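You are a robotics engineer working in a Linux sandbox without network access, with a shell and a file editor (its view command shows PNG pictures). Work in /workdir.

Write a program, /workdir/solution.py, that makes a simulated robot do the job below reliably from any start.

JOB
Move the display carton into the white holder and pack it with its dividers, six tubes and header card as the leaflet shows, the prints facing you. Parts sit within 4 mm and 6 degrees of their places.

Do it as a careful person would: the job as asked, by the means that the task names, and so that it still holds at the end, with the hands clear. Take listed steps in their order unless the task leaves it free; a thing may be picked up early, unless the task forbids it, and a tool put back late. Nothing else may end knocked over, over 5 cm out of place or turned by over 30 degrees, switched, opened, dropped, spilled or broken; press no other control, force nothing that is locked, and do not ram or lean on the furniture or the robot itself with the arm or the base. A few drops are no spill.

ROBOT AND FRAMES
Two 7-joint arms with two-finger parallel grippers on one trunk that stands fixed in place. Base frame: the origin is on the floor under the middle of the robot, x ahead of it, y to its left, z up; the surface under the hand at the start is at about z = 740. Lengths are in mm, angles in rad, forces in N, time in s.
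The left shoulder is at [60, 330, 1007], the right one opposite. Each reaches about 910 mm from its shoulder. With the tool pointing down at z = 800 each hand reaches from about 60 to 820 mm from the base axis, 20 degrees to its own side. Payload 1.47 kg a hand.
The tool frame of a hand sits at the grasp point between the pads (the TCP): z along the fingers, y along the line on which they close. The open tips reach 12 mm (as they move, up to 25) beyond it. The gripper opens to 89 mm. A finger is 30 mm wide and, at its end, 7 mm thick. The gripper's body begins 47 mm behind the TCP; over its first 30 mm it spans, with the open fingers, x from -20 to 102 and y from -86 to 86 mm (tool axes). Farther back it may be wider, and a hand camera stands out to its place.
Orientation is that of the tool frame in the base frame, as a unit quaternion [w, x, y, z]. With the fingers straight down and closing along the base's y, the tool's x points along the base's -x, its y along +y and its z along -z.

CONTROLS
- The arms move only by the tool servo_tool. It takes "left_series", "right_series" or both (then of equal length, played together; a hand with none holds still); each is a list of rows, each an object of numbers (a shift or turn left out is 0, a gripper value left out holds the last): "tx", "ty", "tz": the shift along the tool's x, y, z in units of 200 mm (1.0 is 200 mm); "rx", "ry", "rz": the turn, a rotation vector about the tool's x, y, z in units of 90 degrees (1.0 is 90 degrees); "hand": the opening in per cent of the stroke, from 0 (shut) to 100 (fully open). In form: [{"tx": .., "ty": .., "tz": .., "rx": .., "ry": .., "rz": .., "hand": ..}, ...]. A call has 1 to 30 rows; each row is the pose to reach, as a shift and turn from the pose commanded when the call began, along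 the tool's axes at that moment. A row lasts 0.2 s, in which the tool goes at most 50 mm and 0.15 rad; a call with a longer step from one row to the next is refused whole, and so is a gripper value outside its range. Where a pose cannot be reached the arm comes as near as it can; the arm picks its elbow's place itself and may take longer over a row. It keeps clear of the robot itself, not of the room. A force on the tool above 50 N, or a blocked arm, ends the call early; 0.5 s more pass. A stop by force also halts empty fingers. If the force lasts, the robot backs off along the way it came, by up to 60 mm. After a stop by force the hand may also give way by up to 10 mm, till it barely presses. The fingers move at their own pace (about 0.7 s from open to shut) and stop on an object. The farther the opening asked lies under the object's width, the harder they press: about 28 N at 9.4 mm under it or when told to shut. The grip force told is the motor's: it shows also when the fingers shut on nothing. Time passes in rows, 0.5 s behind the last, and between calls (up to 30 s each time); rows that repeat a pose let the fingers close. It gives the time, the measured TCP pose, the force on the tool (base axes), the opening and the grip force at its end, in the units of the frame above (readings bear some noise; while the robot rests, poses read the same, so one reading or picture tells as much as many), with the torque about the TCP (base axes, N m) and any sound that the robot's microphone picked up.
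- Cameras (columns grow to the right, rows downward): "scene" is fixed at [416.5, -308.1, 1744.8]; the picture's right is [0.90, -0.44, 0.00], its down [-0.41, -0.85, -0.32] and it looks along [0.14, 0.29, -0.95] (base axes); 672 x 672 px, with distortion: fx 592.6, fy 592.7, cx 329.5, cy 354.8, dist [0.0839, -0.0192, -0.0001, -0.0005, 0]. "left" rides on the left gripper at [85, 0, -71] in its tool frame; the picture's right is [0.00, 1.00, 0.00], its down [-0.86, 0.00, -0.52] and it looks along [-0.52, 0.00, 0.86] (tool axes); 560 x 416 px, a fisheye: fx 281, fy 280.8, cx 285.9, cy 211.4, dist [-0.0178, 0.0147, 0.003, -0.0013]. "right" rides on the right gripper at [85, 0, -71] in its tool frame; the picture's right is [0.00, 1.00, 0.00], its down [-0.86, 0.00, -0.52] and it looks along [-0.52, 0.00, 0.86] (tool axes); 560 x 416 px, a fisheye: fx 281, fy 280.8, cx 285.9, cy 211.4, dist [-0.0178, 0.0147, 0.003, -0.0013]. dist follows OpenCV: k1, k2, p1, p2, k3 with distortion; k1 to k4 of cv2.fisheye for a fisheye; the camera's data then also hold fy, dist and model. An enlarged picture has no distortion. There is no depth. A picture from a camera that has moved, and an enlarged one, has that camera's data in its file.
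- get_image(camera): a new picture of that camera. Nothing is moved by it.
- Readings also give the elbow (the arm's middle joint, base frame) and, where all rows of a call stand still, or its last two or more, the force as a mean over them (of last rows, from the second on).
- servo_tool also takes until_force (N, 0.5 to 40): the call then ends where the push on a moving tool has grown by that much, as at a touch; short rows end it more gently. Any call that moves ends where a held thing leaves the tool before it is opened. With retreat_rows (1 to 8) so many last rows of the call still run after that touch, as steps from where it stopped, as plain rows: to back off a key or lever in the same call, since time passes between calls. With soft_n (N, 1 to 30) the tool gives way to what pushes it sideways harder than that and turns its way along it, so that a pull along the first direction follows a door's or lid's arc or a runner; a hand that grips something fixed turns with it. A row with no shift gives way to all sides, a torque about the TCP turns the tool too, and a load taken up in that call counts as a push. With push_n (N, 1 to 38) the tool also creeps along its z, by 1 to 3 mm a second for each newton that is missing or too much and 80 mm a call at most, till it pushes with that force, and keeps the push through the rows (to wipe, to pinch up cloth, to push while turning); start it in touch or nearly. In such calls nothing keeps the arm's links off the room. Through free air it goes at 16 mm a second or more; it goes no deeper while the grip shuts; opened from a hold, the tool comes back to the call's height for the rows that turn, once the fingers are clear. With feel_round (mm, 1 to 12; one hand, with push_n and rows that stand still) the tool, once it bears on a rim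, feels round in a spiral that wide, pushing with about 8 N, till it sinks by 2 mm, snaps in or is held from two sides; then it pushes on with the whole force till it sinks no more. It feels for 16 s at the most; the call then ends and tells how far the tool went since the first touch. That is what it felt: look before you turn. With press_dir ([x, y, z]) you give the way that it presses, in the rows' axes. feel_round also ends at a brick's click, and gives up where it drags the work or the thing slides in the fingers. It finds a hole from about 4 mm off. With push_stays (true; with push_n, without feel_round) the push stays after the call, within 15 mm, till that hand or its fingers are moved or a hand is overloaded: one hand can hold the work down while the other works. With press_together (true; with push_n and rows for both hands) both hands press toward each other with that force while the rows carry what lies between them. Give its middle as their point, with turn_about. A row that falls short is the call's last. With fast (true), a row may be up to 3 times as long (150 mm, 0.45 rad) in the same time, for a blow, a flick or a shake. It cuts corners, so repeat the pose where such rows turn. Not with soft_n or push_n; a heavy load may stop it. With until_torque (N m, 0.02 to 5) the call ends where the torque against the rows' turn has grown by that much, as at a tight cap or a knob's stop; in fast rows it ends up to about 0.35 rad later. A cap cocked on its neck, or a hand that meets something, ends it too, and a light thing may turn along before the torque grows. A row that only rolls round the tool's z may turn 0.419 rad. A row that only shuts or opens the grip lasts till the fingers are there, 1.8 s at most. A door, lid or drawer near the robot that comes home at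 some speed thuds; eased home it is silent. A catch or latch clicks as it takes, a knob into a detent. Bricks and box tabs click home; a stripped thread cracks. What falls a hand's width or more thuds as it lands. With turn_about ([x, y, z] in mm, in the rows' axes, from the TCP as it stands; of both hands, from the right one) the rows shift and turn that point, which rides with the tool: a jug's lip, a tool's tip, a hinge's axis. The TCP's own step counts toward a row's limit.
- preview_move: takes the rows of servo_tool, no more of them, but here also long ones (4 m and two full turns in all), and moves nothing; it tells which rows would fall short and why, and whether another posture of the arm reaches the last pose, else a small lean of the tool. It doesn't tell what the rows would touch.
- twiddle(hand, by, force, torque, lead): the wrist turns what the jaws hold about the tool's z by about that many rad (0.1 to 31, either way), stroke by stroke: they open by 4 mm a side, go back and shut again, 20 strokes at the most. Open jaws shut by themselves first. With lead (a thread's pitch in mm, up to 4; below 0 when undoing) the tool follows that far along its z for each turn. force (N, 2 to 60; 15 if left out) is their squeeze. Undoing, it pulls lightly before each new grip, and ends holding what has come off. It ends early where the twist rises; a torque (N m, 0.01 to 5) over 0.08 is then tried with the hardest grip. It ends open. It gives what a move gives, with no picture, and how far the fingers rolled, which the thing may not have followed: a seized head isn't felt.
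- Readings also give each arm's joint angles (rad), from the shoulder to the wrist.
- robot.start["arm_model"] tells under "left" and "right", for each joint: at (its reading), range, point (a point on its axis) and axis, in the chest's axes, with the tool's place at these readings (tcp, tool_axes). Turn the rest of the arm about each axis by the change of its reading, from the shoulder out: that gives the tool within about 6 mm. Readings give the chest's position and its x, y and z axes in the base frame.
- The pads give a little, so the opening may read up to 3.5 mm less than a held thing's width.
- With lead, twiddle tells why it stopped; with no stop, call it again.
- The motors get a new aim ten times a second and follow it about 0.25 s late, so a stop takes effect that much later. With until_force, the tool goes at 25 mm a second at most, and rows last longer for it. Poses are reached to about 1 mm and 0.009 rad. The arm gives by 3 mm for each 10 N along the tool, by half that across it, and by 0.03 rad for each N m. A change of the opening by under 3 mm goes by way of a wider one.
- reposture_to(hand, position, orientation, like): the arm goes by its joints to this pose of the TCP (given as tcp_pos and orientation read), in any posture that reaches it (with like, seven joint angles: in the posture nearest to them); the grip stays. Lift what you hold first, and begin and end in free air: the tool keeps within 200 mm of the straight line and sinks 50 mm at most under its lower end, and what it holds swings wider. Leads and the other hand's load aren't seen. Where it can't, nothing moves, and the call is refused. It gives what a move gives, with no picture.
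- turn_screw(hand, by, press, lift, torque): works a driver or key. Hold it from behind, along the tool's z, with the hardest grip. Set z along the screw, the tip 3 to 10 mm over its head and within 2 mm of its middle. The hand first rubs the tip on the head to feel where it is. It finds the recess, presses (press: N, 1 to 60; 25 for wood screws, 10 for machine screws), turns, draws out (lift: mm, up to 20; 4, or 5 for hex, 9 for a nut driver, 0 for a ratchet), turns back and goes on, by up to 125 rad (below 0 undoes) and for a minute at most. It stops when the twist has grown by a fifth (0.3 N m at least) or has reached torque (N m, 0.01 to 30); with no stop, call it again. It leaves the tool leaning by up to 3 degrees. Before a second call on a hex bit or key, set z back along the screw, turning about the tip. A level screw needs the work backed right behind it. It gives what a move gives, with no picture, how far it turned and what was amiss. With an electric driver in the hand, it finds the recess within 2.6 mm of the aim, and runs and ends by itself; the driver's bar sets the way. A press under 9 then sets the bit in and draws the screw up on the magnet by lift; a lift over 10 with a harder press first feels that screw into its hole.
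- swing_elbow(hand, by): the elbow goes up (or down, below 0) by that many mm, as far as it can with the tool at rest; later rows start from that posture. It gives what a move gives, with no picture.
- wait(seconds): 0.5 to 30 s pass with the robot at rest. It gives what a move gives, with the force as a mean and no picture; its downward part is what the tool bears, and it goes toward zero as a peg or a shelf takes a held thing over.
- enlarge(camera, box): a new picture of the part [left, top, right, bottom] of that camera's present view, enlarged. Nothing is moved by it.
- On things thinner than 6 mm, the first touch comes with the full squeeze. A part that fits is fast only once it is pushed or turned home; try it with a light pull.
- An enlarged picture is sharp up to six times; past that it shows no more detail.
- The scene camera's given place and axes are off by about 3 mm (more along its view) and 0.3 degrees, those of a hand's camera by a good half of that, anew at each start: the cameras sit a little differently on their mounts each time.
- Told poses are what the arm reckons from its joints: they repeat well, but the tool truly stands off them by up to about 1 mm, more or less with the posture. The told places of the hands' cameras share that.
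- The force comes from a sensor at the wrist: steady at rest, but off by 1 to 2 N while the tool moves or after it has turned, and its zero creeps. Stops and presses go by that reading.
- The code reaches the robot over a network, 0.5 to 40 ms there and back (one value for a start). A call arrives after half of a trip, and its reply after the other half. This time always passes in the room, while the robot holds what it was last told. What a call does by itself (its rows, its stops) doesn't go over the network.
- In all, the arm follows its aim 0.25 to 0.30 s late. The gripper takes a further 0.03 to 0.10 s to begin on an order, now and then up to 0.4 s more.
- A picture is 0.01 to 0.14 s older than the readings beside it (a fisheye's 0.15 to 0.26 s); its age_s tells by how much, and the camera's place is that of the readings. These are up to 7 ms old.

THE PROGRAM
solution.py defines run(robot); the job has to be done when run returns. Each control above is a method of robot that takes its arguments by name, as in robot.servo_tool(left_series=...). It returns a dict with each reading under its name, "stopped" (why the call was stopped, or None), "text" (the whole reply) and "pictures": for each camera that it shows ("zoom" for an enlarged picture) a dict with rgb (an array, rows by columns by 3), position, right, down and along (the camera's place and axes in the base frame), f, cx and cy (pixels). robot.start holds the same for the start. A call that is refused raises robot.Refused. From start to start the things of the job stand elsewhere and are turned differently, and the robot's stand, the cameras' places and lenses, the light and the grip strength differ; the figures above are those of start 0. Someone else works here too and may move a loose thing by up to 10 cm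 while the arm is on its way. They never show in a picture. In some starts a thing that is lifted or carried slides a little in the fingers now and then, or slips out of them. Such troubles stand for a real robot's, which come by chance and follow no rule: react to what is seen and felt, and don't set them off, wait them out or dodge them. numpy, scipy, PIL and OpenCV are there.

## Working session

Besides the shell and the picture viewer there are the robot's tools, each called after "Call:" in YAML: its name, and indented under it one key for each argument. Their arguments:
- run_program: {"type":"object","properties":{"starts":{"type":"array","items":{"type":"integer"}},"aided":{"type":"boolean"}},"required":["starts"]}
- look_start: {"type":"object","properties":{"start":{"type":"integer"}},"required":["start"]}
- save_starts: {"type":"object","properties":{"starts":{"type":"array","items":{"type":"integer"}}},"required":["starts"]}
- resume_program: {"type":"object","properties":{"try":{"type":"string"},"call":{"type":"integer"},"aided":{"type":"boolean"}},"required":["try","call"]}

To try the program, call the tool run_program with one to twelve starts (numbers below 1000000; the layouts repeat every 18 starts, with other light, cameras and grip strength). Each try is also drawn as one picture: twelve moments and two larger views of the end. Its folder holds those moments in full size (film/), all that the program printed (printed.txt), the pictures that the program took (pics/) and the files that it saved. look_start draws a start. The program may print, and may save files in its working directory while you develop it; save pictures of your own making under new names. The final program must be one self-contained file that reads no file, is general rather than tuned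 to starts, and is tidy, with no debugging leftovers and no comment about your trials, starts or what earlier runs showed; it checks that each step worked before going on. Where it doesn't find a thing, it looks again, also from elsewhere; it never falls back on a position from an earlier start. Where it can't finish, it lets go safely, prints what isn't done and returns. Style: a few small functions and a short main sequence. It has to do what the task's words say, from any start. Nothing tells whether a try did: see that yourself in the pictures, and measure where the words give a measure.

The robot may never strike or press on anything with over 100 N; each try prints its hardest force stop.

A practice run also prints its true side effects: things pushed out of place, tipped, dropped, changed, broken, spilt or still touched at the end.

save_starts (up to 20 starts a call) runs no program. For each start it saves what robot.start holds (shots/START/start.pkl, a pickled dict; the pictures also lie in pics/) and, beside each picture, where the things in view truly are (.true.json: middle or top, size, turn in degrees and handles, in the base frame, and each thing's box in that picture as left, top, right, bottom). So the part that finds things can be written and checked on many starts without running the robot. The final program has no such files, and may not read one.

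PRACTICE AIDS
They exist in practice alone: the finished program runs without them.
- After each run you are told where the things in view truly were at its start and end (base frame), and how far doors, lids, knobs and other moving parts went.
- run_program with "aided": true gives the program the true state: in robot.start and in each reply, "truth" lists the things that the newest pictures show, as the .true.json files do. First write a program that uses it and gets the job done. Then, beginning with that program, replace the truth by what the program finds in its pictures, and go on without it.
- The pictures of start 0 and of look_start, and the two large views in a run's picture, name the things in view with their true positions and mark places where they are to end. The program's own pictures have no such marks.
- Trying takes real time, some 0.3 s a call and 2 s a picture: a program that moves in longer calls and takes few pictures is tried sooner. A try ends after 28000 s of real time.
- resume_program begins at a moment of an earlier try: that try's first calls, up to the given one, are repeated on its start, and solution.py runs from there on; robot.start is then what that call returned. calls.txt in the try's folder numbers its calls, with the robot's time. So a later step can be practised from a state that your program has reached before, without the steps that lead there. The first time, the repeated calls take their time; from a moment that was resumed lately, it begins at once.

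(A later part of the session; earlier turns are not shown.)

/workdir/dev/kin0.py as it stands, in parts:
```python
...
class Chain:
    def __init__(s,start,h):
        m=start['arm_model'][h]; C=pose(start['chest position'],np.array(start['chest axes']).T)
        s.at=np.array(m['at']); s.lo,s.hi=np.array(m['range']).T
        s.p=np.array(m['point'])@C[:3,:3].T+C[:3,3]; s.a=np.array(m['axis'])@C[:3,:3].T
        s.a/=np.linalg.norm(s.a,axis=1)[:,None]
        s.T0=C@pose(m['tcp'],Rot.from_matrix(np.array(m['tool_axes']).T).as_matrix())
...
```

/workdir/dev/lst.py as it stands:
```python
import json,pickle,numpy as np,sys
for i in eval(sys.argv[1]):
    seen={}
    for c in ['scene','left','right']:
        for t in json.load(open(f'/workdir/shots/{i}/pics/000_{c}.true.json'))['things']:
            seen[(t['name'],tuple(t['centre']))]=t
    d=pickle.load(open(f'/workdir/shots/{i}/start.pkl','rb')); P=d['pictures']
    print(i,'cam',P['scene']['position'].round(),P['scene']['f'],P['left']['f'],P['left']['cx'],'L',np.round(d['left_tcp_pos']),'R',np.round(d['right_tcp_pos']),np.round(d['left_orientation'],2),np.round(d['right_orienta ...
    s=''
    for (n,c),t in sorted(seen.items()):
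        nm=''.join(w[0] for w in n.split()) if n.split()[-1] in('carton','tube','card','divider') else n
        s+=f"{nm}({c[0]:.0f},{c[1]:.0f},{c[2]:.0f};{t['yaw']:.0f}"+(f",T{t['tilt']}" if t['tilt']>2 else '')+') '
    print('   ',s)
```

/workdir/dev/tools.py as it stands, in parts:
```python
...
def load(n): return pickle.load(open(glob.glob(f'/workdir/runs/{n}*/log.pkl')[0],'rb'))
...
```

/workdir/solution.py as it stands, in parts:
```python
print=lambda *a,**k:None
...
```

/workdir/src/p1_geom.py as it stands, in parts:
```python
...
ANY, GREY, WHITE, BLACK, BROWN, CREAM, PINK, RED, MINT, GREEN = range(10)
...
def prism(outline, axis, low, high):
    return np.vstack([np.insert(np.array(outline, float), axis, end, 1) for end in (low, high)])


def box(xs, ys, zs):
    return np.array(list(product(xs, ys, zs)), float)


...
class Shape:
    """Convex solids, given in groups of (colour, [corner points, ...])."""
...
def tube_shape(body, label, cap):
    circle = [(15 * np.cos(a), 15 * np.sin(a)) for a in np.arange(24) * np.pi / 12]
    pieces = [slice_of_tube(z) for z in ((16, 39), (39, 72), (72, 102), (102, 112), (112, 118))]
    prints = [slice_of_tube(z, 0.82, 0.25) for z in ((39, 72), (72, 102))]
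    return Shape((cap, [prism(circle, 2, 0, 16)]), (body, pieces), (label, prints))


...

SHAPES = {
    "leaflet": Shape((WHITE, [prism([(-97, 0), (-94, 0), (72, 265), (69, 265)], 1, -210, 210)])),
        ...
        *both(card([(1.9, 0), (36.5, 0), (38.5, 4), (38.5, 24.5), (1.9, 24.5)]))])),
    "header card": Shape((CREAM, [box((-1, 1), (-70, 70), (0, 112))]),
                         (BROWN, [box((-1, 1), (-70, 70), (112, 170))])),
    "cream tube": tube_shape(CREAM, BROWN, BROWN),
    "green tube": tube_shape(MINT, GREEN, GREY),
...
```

View /workdir/pics/s.png

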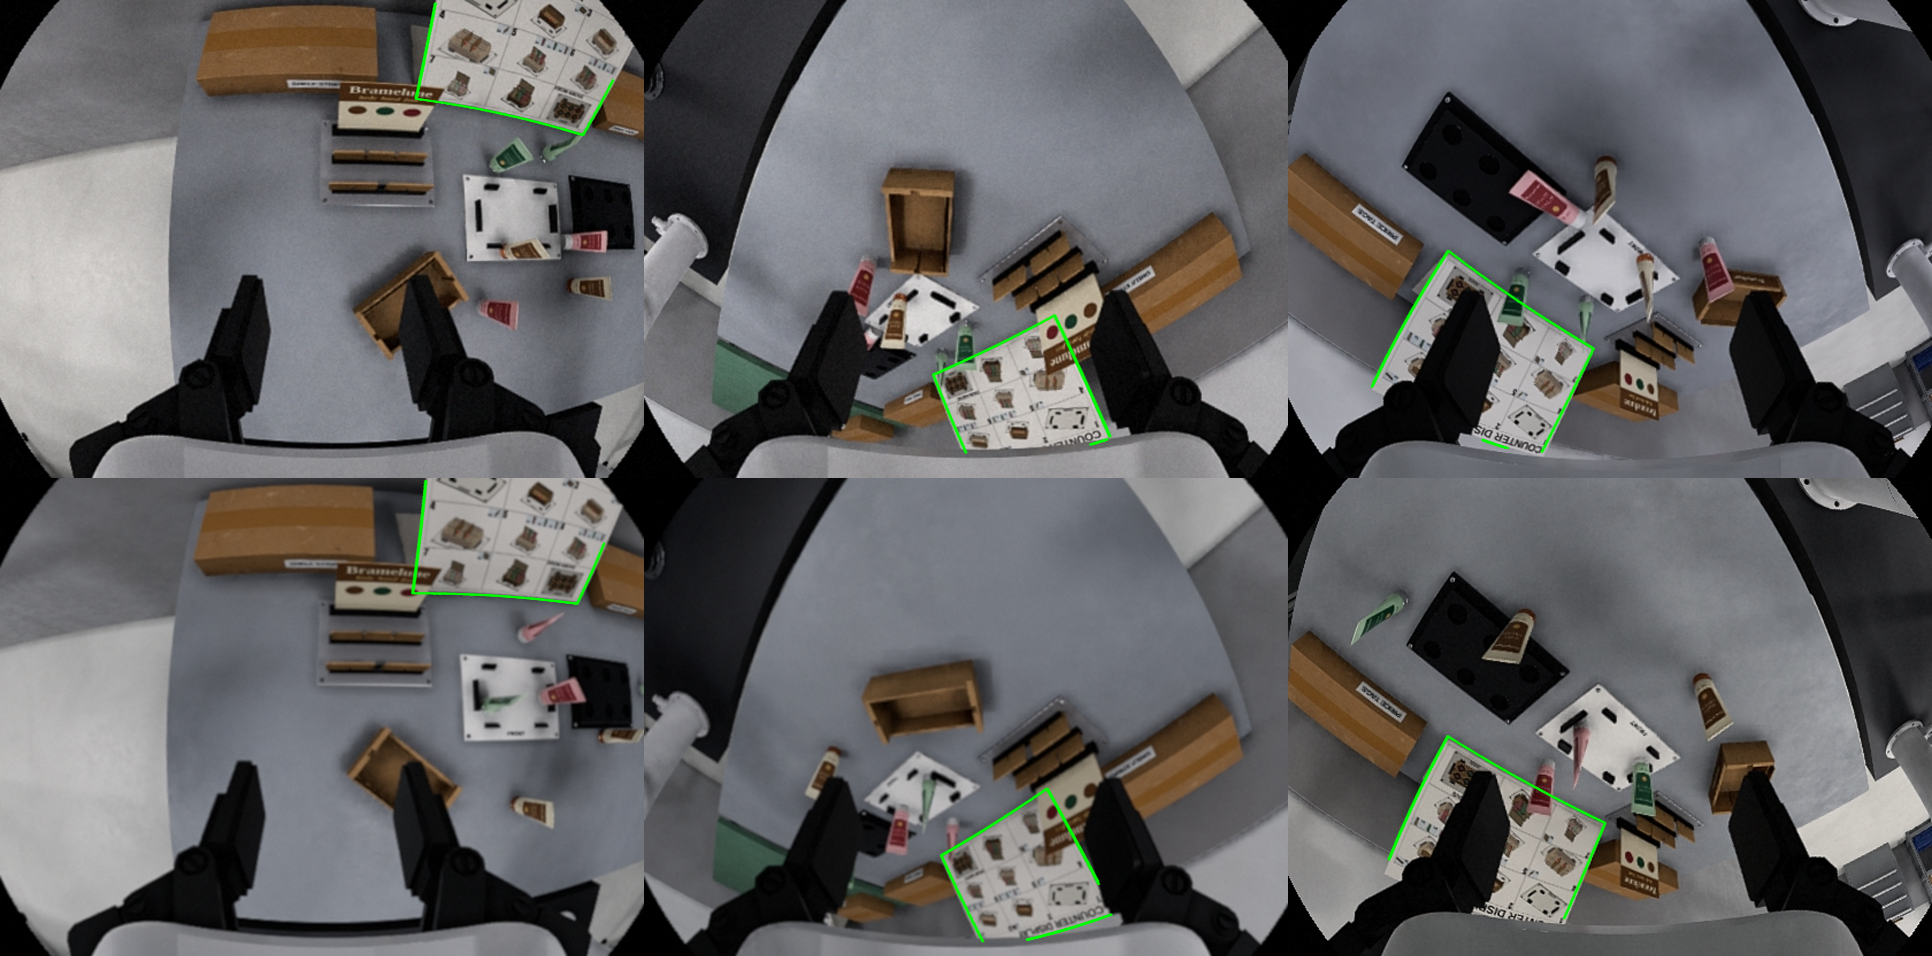

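```bash
cd /workdir/dev; python - <<'E'
p='/workdir/src/p1_geom.py'; s=open(p).read()
s=s.replace('''    "header card": Shape((CREAM, [box((-1, 1), (-70, 70), (0, 112))]),
                         (BROWN, [box((-1, 1), (-70, 70), (112, 170))])),
''','''    "header card": header_shape(),
''')
s=s.replace('''SHAPES = {''','''def header_shape():
    dots = [(colour, [prism(circle(14) + (y, 91), 0, -1.2, -1)])
            for colour, y in ((BROWN, 42), (GREEN, 0), (RED, -42))]
    return Shape((BROWN, [box((-0.8, 1), (-70, 70), (0, 170))]),
                 (CREAM, [box((-1, -0.8), (-70, 70), (0, 119.5))]), *dots)


SHAPES = {''')
s=s.replace('''    circle = [(15 * np.cos(a), 15 * np.sin(a)) for a in np.arange(24) * np.pi / 12]
''','').replace("prism(circle, 2, 0, 16)","prism(circle(15), 2, 0, 16)")
s=s.replace('''def box(xs''','''def circle(radius, corners=24):
    angles = np.arange(corners) * 2 * np.pi / corners
    return radius * np.c_[np.cos(angles), np.sin(angles)]


def box(xs''')
open(p,'w').write(s)
import pickle,numpy as np
np.set_printoptions(precision=2,suppress=True,linewidth=170)
d=pickle.load(open('/workdir/shots/0/start.pkl','rb'))
print([k for k in d])
for h in ('left','right'):
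    m=d['arm_model'][h]
    for k in m: print(h,k,np.array(m[k]).tolist() if not isinstance(m[k],str) else m[k])
for i in range(18):
    d=pickle.load(open(f'/workdir/shots/{i}/start.pkl','rb')); print(i,d['chest position'],d['left_tcp_pos'],d['right_tcp_pos'],d['left_joint angles'],d['right_joint angles'])
E
python lst.py "range(18)" | grep -v cam; cat /workdir/runs/007_start9/printed.txt | head -60
```

```text
['stopped', 'text', 'time_s', 'left_tcp_pos', 'left_orientation', 'left_wrist_force', 'left_ft_torque', 'left_finger_gap', 'left_grip_force', 'left_joint angles', 'left_elbow', 'right_tcp_pos', 'right_orientation', 'right_wrist_force', 'right_ft_torque', 'right_finger_gap', 'right_grip_force', 'right_joint angles', 'right_elbow', 'chest position', 'chest axes', 'pictures', 'arm_model']
left at [1.06395, -0.46234, -0.3941, 2.06211, -0.17226, 1.51093, -2.42479]
left range [[-3.05433, 3.05433], [-2.02458, 2.05949], [-3.05433, 3.05433], [-0.05236, 3.15905], [-3.05433, 3.05433], [-1.65806, 3.10669], [-3.05433, 3.05433]]
left point [[60.0, 330.0, 0.0], [60.0, 330.0, 0.0], [-3.4, 444.3, 262.2], [35.2, 416.1, 283.9], [304.9, 198.3, 339.9], [304.9, 198.3, 339.9], [362.2, 148.2, 242.9]]
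left axis [[0.0, 0.0, -1.0], [0.8743, 0.4854, 0.0], [0.2165, -0.39, -0.895], [0.6404, 0.7487, -0.1713], [-0.7519, 0.6567, 0.059], [0.6578, 0.7532, -0.0002], [-0.0004, 0.0007, 1.0]]
left slides [False, False, False, False, False, False, False]
left tcp [362.2, 148.1, 93.1]
left tool_axes [[-1.0, 0.0011, -0.0004], [0.0011, 1.0, -0.0007], [0.0004, -0.0007, -1.0]]
right at [1.04301, -0.42377, -0.37594, 2.07956, -0.15341, 1.46049, -2.42828]
right range [[-3.05433, 3.05433], [-2.02458, 2.05949], [-3.05433, 3.05433], [-0.05236, 3.15905], [-3.05433, 3.05433], [-1.65806, 3.10669], [-3.05433, 3.05433]]
right point [[60.0, -330.0, 0.0], [60.0, -330.0, 0.0], [-0.7, -434.1, 267.1], [38.4, -405.3, 287.2], [309.6, -185.6, 325.6], [309.6, -185.6, 325.6], [367.1, -135.9, 228.6]]
right axis [[0.0, 0.0, 1.0], [-0.864, 0.5036, 0.0], [-0.2071, -0.3552, 0.9116], [-0.6351, 0.7575, 0.151], [0.7507, 0.6514, -0.1101], [-0.6554, 0.7553, -0.001], [0.0007, -0.0007, -1.0]]
right slides [False, False, False, False, False, False, False]
right tcp [367.2, -136.0, 78.8]
right tool_axes [[-1.0, -0.0015, -0.0007], [-0.0015, 1.0, -0.0007], [0.0007, -0.0007, -1.0]]
0 [0.0, 0.1, 1007.2] [362.2, 148.3, 1100.3] [367.0, -135.7, 1085.8] [1.065, -0.463, -0.394, 2.061, -0.173, 1.511, -2.424] [1.044, -0.424, -0.375, 2.08, -0.154, 1.461, -2.428]
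1 [-0.0, 0.1, 1007.0] [458.0, 658.2, 1005.2] [401.4, -230.7, 1096.0] [-0.637, 0.134, -0.056, 1.768, 0.007, 1.239, 2.447] [1.356, -0.642, -0.747, 2.051, -0.419, 1.59, -2.431]
2 [-0.1, -0.0, 1007.0] [423.2, 188.0, 1077.5] [424.1, -186.8, 1070.7] [0.672, -0.311, -0.25, 2.03, -0.077, 1.415, -2.697] [1.436, -0.496, -0.831, 2.033, -0.363, 1.464, -2.431]
3 [0.1, 0.0, 1007.1] [481.4, 628.3, 1015.0] [355.0, -165.4, 1098.9] [0.105, 0.18, -0.787, 1.744, 0.133, 1.272, 2.429] [1.114, -0.531, -0.438, 2.1, -0.216, 1.534, -2.403]
4 [-0.0, -0.0, 1007.0] [452.0, 665.8, 1076.5] [417.7, -200.7, 1055.4] [-0.476, 0.134, -0.255, 1.571, 0.035, 1.44, 2.407] [1.407, -0.555, -0.822, 2.108, -0.4, 1.44, -2.424]
5 [-0.2, -0.1, 1006.8] [453.8, 354.3, 1053.9] [387.2, -55.9, 1071.0] [1.108, -0.545, -0.915, 2.065, -0.428, 1.445, -2.815] [0.621, -0.178, 0.068, 1.934, 0.012, 1.386, -2.456]
6 [-0.0, 0.0, 1006.9] [429.8, 318.0, 1000.7] [455.3, -86.0, 1013.0] [0.923, -0.511, -0.749, 2.285, -0.356, 1.265, -2.787] [0.456, -0.045, 0.094, 1.958, 0.005, 1.227, -2.592]
7 [0.1, 0.3, 1007.1] [406.5, 221.2, 1065.5] [430.5, -170.5, 1061.7] [0.644, -0.41, -0.274, 2.143, -0.11, 1.396, -2.73] [1.471, -0.443, -0.864, 2.026, -0.337, 1.421, -2.431]
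8 [-0.0, -0.1, 1006.9] [424.7, 183.7, 1026.0] [410.9, -212.6, 1071.4] [0.679, -0.298, -0.262, 2.166, -0.08, 1.265, -2.688] [1.377, -0.586, -0.785, 2.087, -0.405, 1.501, -2.431]
9 [0.1, 0.1, 1007.1] [457.2, 216.8, 998.6] [433.6, -161.7, 1004.0] [1.389, -0.403, -0.974, 2.157, -0.349, 1.239, -2.567] [1.449, -0.38, -0.899, 2.157, -0.312, 1.243, -2.452]
10 [0.1, -0.0, 1006.9] [400.6, 231.8, 1048.4] [438.8, -147.3, 994.1] [0.635, -0.445, -0.288, 2.217, -0.124, 1.354, -2.738] [1.457, -0.311, -0.911, 2.149, -0.262, 1.197, -2.475]
11 [0.1, -0.0, 1006.9] [453.2, 664.1, 1041.4] [470.6, -225.6, 1000.4] [-0.454, 0.131, -0.269, 1.676, 0.035, 1.339, 2.412] [1.73, -0.684, -1.182, 2.091, -0.637, 1.389, -2.367]
12 [-0.2, 0.0, 1006.8] [442.9, 133.3, 1043.4] [412.6, -208.7, 1079.6] [0.883, -0.176, -0.374, 1.998, -0.065, 1.309, -2.611] [1.388, -0.571, -0.785, 2.056, -0.393, 1.515, -2.431]
13 [-0.2, -0.1, 1007.2] [455.4, 78.2, 1030.8] [434.6, -310.6, 1005.9] [0.487, -0.033, 0.079, 1.894, 0.003, 1.281, -2.576] [-1.148, -0.681, 0.948, 2.239, 0.548, 1.375, 2.702]
14 [-0.1, -0.1, 1006.7] [351.7, 172.8, 1101.1] [380.6, -570.2, 1072.1] [0.915, -0.52, -0.305, 2.114, -0.15, 1.527, -2.487] [-0.833, -0.271, 0.162, 2.016, 0.044, 1.393, 2.459]
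15 [0.1, -0.0, 1006.8] [445.1, 295.0, 998.7] [377.2, -105.1, 1099.8] [1.3, -0.621, -0.988, 2.222, -0.52, 1.33, -2.594] [0.911, -0.305, -0.243, 1.962, -0.073, 1.478, -2.457]
16 [0.1, -0.0, 1006.8] [376.3, 575.5, 1083.1] [425.2, -267.9, 1004.9] [-0.848, -0.267, 0.161, 1.981, 0.044, 1.426, 2.442] [1.508, -0.843, -0.995, 2.238, -0.681, 1.478, -2.358]
17 [0.0, -0.1, 1007.1] [363.5, 146.4, 1085.8] [388.5, -251.7, 1100.9] [1.072, -0.461, -0.403, 2.1, -0.178, 1.475, -2.417] [1.321, -0.716, -0.712, 2.077, -0.449, 1.639, -2.431]
    dc(458,72,773;-53) dt(444,-76,799;179) dt(472,-298,799;12) dt(544,-122,805;43) dt(561,-318,767;1,T78) dt(704,-107,799;40) dt(741,-241,799;-49) hc(753,120,831;-90) ld(700,120,770;-90) sd(648,74,770;-90) sd(648,166,770;-90) 
    dc(467,220,773;148) dt(397,-98,799;12) dt(412,-379,799;35) dt(530,-376,799;-143) dt(641,-92,805;85) dt(708,-165,750;4,T96) dt(774,-281,799;82) hc(753,170,831;-90) ld(700,170,770;-90) sd(648,124,770;-90) sd(648,216,770;-90) 
    dc(455,196,773;-163) dt(477,-238,799;-146) dt(480,-121,799;68) dt(529,-450,799;-151) dt(580,-259,805;3) dt(730,-233,799;-161) dt(740,-86,799;49) hc(753,120,831;-90) ld(700,120,770;-90) sd(648,74,770;-90) sd(648,166,770;-90) 
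    dc(456,106,773;53) dt(339,-211,799;-67) dt(452,-181,799;93) dt(482,-335,799;-26) dt(505,-429,799;22) dt(515,-270,799;164) dt(728,-181,799;148) hc(753,170,831;-90) ld(700,170,770;-90) sd(648,124,770;-90) sd(648,216,770;-90) 
    dc(479,197,773;91) dt(473,-394,799;-132) dt(477,-135,799;153) dt(615,-211,764;41,T81) dt(734,-466,799;158) dt(762,-393,799;100) dt(790,-216,799;26) hc(753,220,831;-90) ld(700,220,770;-90) sd(648,174,770;-90) sd(648,266,770;-90) 
    dc(355,185,773;65) dt(454,-36,799;-23) dt(470,-145,799;34) dt(470,46,799;-60) dt(668,-333,805;25) dt(674,76,805;95) dt(726,-54,799;180) hc(753,320,831;-90) ld(700,320,770;-90) sd(648,274,770;-90) sd(648,366,770;-90) 
    dc(444,308,773;152) dt(443,9,799;-140) dt(459,-71,799;59) dt(485,-293,799;-111) dt(539,33,805;-178) dt(744,-63,749;-94,T98) dt(755,-246,799;-126) hc(753,270,831;-90) ld(700,270,770;-90) sd(648,224,770;-90) sd(648,316,770;-90) 
    dc(486,142,773;153) dt(467,-382,799;-30) dt(485,-326,749;77,T98) dt(486,-91,799;-3) dt(571,-84,805;-4) dt(767,-364,749;91,T98) dt(774,-109,749;-87,T98) hc(753,220,831;-90) ld(700,220,770;-90) sd(648,174,770;-90) sd(648,266,770;-90) 
    dc(463,79,773;52) dt(404,-158,799;-173) dt(528,-410,799;127) dt(588,-83,805;118) dt(608,-216,805;-148) dt(641,-583,799;-179) dt(733,-190,799;122) hc(753,120,831;-90) ld(700,120,770;-90) sd(648,74,770;-90) sd(648,166,770;-90) 
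    dc(365,105,773;29) dt(424,-175,799;19) dt(443,-88,799;70) dt(475,-334,799;77) dt(724,-381,799;32) dt(745,-116,799;167) dt(760,-37,799;178) hc(753,270,831;-90) ld(700,270,770;-90) sd(648,224,770;-90) sd(648,316,770;-90) 
    dc(425,144,773;-146) dt(438,-51,799;-145) dt(562,-144,805;-71) dt(595,-42,805;36) dt(652,-487,799;-54) dt(774,-122,749;-8,T98) dt(776,-362,799;32) hc(753,220,831;-90) ld(700,220,770;-90) sd(648,174,770;-90) sd(648,266,770;-90) 
    dc(483,214,773;-6) dt(437,-199,799;87) dt(460,-21,799;10) dt(465,-413,749;94,T98) dt(513,-274,799;-6) dt(708,-522,799;95) dt(756,-208,799;22) hc(753,170,831;-90) ld(700,170,770;-90) sd(648,124,770;-90) sd(648,216,770;-90) 
    dc(444,168,773;-148) dt(472,-326,799;-117) dt(489,-447,799;-20) dt(590,-112,805;141) dt(600,-217,805;-47) dt(655,-141,805;4) dt(746,-378,799;-97) hc(753,120,831;-90) ld(700,120,770;-90) sd(648,74,770;-90) sd(648,166,770;-90) 
    dc(459,73,773;-12) dt(489,-392,799;-11) dt(613,-112,805;-34) dt(656,-584,799;97) dt(677,-250,805;-155) dt(736,-159,799;13) dt(785,-425,799;10) hc(753,120,831;-90) ld(700,120,770;-90) sd(648,74,770;-90) sd(648,166,770;-90) 
    dc(503,342,773;66) dt(501,-15,799;59) dt(634,-200,805;-124) dt(672,-169,767;-163,T78) dt(730,-105,805;-8) dt(776,-377,799;-5) dt(818,3,799;-51) hc(803,270,831;-90) ld(750,270,770;-90) sd(698,224,770;-90) sd(698,316,770;-90) 
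    dc(534,381,773;-147) dt(500,-293,799;-73) dt(545,-89,799;32) dt(599,194,749;-172,T98) dt(657,-101,768;-151,T77) dt(662,-470,749;4,T98) dt(780,-11,799;12) hc(803,270,831;-90) ld(750,270,770;-90) sd(698,224,770;-90) sd(698,316,770;-90) 
    dc(470,255,773;-85) dt(381,-422,799;-64) dt(426,-153,799;-62) dt(475,-383,799;165) dt(658,-130,805;120) dt(739,-219,799;38) dt(748,-330,799;-174) hc(753,170,831;-90) ld(700,170,770;-90) sd(648,124,770;-90) sd(648,216,770;-90) 
    dc(464,119,773;-92) dt(415,-349,799;177) dt(530,-439,799;-35) dt(601,-54,805;57) dt(662,-200,805;43) dt(761,-149,799;-91) dt(784,-228,799;-138) hc(753,170,831;-90) ld(700,170,770;-90) sd(648,124,770;-90) sd(648,216,770;-90) 
repo right [ 350. -450. 1050.] err [-0.4  0.1  0.2] 0.15 None [-0.422, -0.567, 0.023, 2.318, 0.014, 1.393, -2.499] [-0.39 -0.57  0.    2.32  0.    1.39 -2.49] 2.9
== carton
move left [ 457.1  216.8 1060. ] err [-0.5  0.5 -0.3] 0.41 None [1.375, -0.417, -0.906, 2.005, -0.328, 1.405, -2.571] [-0.7, 0.2, -0.2] 35.6
repo left [ 344.4  142.1 1010. ] err [-0.4  0.4 -0.3] 0.19 None [0.557, -0.464, 0.023, 2.36, 0.01, 1.248, 1.077] [ 0.58 -0.46  0.    2.36 -0.    1.25  1.09] 4.8
move left [344.4 142.1 862. ] err [ 0.6 -0.4 -0.2] 0.31 None [0.539, -0.267, 0.047, 2.646, 0.019, 0.766, 1.073] [-1.9, 2.0, -3.0] 35.6
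move left [344.4 142.1 832. ] err [-0.4 -0.2  0.4] 0.36 None [0.532, -0.192, 0.054, 2.683, 0.01, 0.649, 1.089] [-2.2, 1.9, -2.9] 35.6
   TRUTH carton pre display carton [365.0, 105.0, 773.0] 29.0 0
move left [344.4 142.1 802. ] err [-0.5  0.2  0. ] 0.5 None [0.529, -0.101, 0.056, 2.709, 0.017, 0.527, 1.072] [0.2, 0.0, -0.2] 35.6
grip 10.0 28.3 [0.0, 0.0, -0.1]
move left [344.4 142.1 812. ] err [ 0.6 -0.7 -0.1] 0.31 None [0.529, -0.129, 0.061, 2.698, 0.007, 0.572, 1.087] [-0.2, -0.2, -0.5] 10.0
move left [344.4 142.1 832. ] err [-0.7  0.1  0.1] 0.5 None [0.525, -0.188, 0.058, 2.677, 0.019, 0.658, 1.08] [-0.3, 0.0, -0.4] 9.6
move left [344.4 142.1 992. ] err [1.  0.5 0.1] 0.17 None [0.548, -0.463, 0.033, 2.41, 0.016, 1.192, 1.075] [0.0, 0.3, -0.4] 9.6
   TRUTH carton held display carton [364.0, 105.0, 963.0] 29.0 0
repo left [648.4   0.  992. ] err [-0.2  0.4  0.3] 0.36 None [0.508, 0.874, 0.01, 0.675, -0.009, 1.593, -1.052] [ 0.51  0.87  0.    0.69 -0.    1.58 -1.06] 3.2
move left [648.4   0.  858. ] err [-0.8  0.   0.9] 0.23 None [0.499, 0.834, 0.023, 1.127, -0.021, 1.178, -1.052] [0.2, -0.8, 1.0] 9.6
move left [648.4   0.  838. ] err [ 0.4 -0.9 -2.1] 0.4 None [0.492, 0.853, 0.028, 1.162, -0.016, 1.127, -1.058] [0.4, -0.6, 0.0] 9.6
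   TRUTH carton over display carton [605.0, 0.0, 807.0] -90.0 0
move left [648.4   0.  805. ] err [-0.1  1.   3.2] 0.2 None [0.494, 0.895, 0.028, 1.169, -0.024, 1.079, -1.052] [-0.4, 0.7, 3.0] 9.6
 [ 1.  -0.1  0.2]
grip 26.8 0.1 [0.3, 0.2, 0.0]
move left [648.4   0.  848. ] err [ 0.4 -0.2 -0.1] 0.32 None [0.492, 0.843, 0.03, 1.145, -0.024, 1.155, -1.044] [0.0, 0.1, 0.0] 26.8
move left [648.4   0.  918. ] err [-1.1 -0.9  0.4] 0.3 None [0.494, 0.799, 0.037, 1.021, -0.033, 1.319, -1.047] [0.3, 0.3, 0.6] 26.8
== long
move left [ 647.5   -1.1 1060. ] err [  0.2  -0.1 -47.8] 0.2 None [0.508, 1.011, 0.035, 0.37, -0.033, 1.759, -1.056] [-0.1, 0.1, 0.3] 9.6
repo left [ 697.5  270.  1010. ] err [ 0.1 -0.2  0.5] 0.25 None [0.108, 0.51, -0.019, 1.251, 0.003, 1.279, -1.477] [ 0.1   0.51  0.    1.26 -0.01  1.27 -1.47] 1.9
move left [697.5 270.  863.9] err [ 0.4  0.1 -0.7] 0.27 None [0.105, 0.6, -0.009, 1.534, -0.014, 0.904, -1.463] [0.2, 0.1, 0.0] 9.6
move left [697.5 270.  833.9] err [-0.7  1.3  1. ] 0.48 None [0.096, 0.641, 0.0, 1.557, -0.009, 0.838, -1.477] [0.2, 0.2, 0.3] 9.6
   TRUTH long pre long divider [700.0, 270.0, 770.0] -90.0 0
move left [697.5 270.  803.9] err [ 1.1 -0.8 -0.3] 0.37 None [0.101, 0.682, -0.005, 1.585, -0.019, 0.768, -1.459] [0.1, 0.2, -0.3] 9.6
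grip 3.2 25.4 [-4.6, 0.4, 1.6]
move left [697.5 270.  813.9] err [-0.1 -2.1 -2.6] 0.27 None [0.096, 0.67, 0.002, 1.58, -0.014, 0.791, -1.464] [-3.8, 0.2, -2.0] 3.2
move left [697.5 270.  833.9] err [0.3 2.7 2.2] 0.59 None [0.094, 0.635, 0.002, 1.564, -0.016, 0.827, -1.463] [-0.2, 0.0, -0.4] 2.9
move left [ 697.5  270.  1003.9] err [-0.4 -1.7 -0.5] 0.26 None [0.084, 0.496, 0.019, 1.297, -0.019, 1.241, -1.463] [0.0, 0.1, -0.8] 2.9
   TRUTH long held long divider [700.0, 268.0, 970.0] -90.0 6
repo left [ 604.     0.  1003.9] err [-0.1  0.2  0.1] 0.26 None [0.532, 0.606, 0.021, 1.096, -0.012, 1.438, -1.018] [ 0.55  0.61  0.    1.09 -0.    1.44 -1.03] 1.3
move left [604.   0. 887.] err [ 0.7 -0.3 -0.1] 0.4 None [0.522, 0.646, 0.033, 1.365, -0.021, 1.138, -1.012] [0.1, -0.1, -0.5] 2.9
move left [604.   0. 867.] err [-0.5 -0.2  0.5] 0.2 None [0.518, 0.661, 0.037, 1.396, -0.021, 1.086, -1.016] [0.3, 0.1, 0.1] 2.9
   TRUTH long over long divider [604.0, -2.0, 832.0] -90.0 1
move left [604.   0. 804.] err [-0.2  0.7  4.2] 0.16 None [0.518, 0.74, 0.037, 1.44, -0.035, 0.963, -1.005] [-2.1, 0.1, 6.1] 2.9
 [ 0.7 -0.2  1.2]
grip 12.0 0.2 [-0.1, -0.2, 0.0]
move left [604.   0. 847.] err [ 0.5 -1.1 -4.9] 0.36 None [0.511, 0.682, 0.045, 1.438, -0.03, 1.019, -1.009] [-0.1, -0.5, -0.1] 12.0
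move left [604.   0. 917.] err [-0.4 -0.1 -0.2] 0.3 None [0.511, 0.62, 0.052, 1.321, -0.037, 1.199, -1.004] [-0.2, -0.4, 0.1] 12.0
== short1
move left [ 6.039e+02 -4.000e-01  1.060e+03] err [-0.2  0.9 -0.1] 0.23 None [0.518, 0.695, 0.065, 0.787, -0.045, 1.663, -1.007] [0.0, 0.0, -0.5] 14.0
repo left [ 648.  224. 1010.] err [ 0.6 -0.4 -0.8] 0.16 None [0.166, 0.431, 0.016, 1.349, -0.007, 1.361, -1.391] [ 0.18  0.43  0.    1.35 -0.    1.36 -1.39] 1.4
move left [648. 224. 862.] err [-0.4 -0.1  1. ] 0.23 None [0.157, 0.529, 0.026, 1.625, -0.017, 0.988, -1.382] [-0.2, -0.5, -0.3] 14.0
move left [648. 224. 832.] err [-0.6  0.8  0.3] 0.51 None [0.157, 0.572, 0.026, 1.651, -0.019, 0.918, -1.372] [-0.5, 0.3, 0.0] 14.0
   TRUTH short1 pre short divider [648.0, 316.0, 770.0] -90.0 0
   TRUTH short1 pre short divider [648.0, 224.0, 770.0] -90.0 0
move left [648. 224. 802.] err [-0.3 -0.2 -0.6] 0.23 None [0.155, 0.62, 0.03, 1.67, -0.024, 0.853, -1.379] [0.1, 0.1, 0.4] 14.0
grip 2.9 24.6 [0.0, 0.0, 0.2]
move left [648. 224. 812.] err [ 0.6 -0.2 -0.4] 0.33 None [0.147, 0.6, 0.035, 1.67, -0.016, 0.871, -1.388] [0.1, -0.3, 0.2] 2.9
move left [648. 224. 832.] err [ 0.1 -0.3  0.2] 0.18 None [0.15, 0.569, 0.033, 1.655, -0.024, 0.918, -1.379] [-0.4, -0.2, -0.1] 2.9
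move left [ 648.  224. 1002.] err [0.5 0.4 0. ] 0.41 None [0.168, 0.436, 0.012, 1.361, -0.003, 1.347, -1.386] [-0.1, 0.0, 0.2] 2.9
   TRUTH short1 held short divider [648.0, 225.0, 971.0] -90.0 0
repo left [ 604.   -24.5 1002. ] err [ 0.2  0.3 -0.6] 0.26 None [0.609, 0.677, -0.056, 0.988, 0.033, 1.477, 0.562] [ 0.58  0.68  0.    0.98 -0.    1.48  0.58] 3.0
move left [604.  -24.5 885. ] err [ 0.  -0.6  1. ] 0.32 None [0.569, 0.698, 0.01, 1.281, -0.002, 1.162, 0.578] [-0.7, 0.6, -0.3] 2.9
move left [604.  -24.5 865. ] err [ 0.4 -0.1  0.8] 0.26 None [0.574, 0.717, 0.007, 1.309, -0.009, 1.121, 0.581] [-0.8, 0.5, -0.6] 2.9
   TRUTH short1 over short divider [603.0, -24.0, 834.0] 0.0 0
```

```bash
cd /workdir; df -h . | tail -1; ls runs/007_start9 runs/007_start9/pics | head -30; head -20 runs/007_start9/calls.txt | cut -c1-220; cat runs/007_start9/pics/002_*.json | head -c 1200; du -sh runs/007_start9; python - <<'E'
import pickle
d=pickle.load(open('/workdir/shots/0/start.pkl','rb')); print({k:v for k,v in d['pictures']['left'].items() if k!='rgb'})
E
```

```text
/dev/vda        252G  2.2G   79G   3% /
runs/007_start9:
calls.txt
film
film.png
log.pkl
pics
printed.txt
solution.py

runs/007_start9/pics:
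000_left.json
000_left.png
000_right.json
000_right.png
000_scene.json
000_scene.png
007_left.json
007_left.png
008_zoom.json
008_zoom.png
015_left.json
015_left.png
016_zoom.json
016_zoom.png
021_left.json
021_left.png
022_zoom.json
022_zoom.png
028_left.json
028_left.png
1 2.9 s reposture_to
2 3.9 s servo_tool
3 8.7 s reposture_to
4 10.1 s servo_tool
5 10.8 s servo_tool
6 10.8 s get_image
7 10.8 s enlarge
8 12.6 s servo_tool
9 14.0 s servo_tool
10 14.9 s servo_tool
11 16.1 s servo_tool
12 17.5 s servo_tool
13 17.5 s get_image
14 17.5 s enlarge
15 20.7 s reposture_to
16 22.0 s servo_tool
17 22.9 s servo_tool
18 23.0 s get_image
19 23.0 s enlarge
20 24.8 s servo_tool
79M	runs/007_start9
{'position': array([ 277.5,  147.1, 1170.1]), 'right': array([ 6.e-04,  1.e+00, -2.e-04]), 'down': array([ 8.551e-01, -4.000e-04,  5.184e-01]), 'along': array([ 5.184e-01, -4.000e-04, -8.551e-01]), 'f': 281.0, 'cx': 285.9, 'cy': 211.4, 'fy': 280.8, 'dist': array([-0.0178,  0.0147,  0.003 , -0.0013]), 'model': 'fisheye', 'age_s': 0.216}cat: 'runs/007_start9/pics/002_*.json': No such file or directory
```

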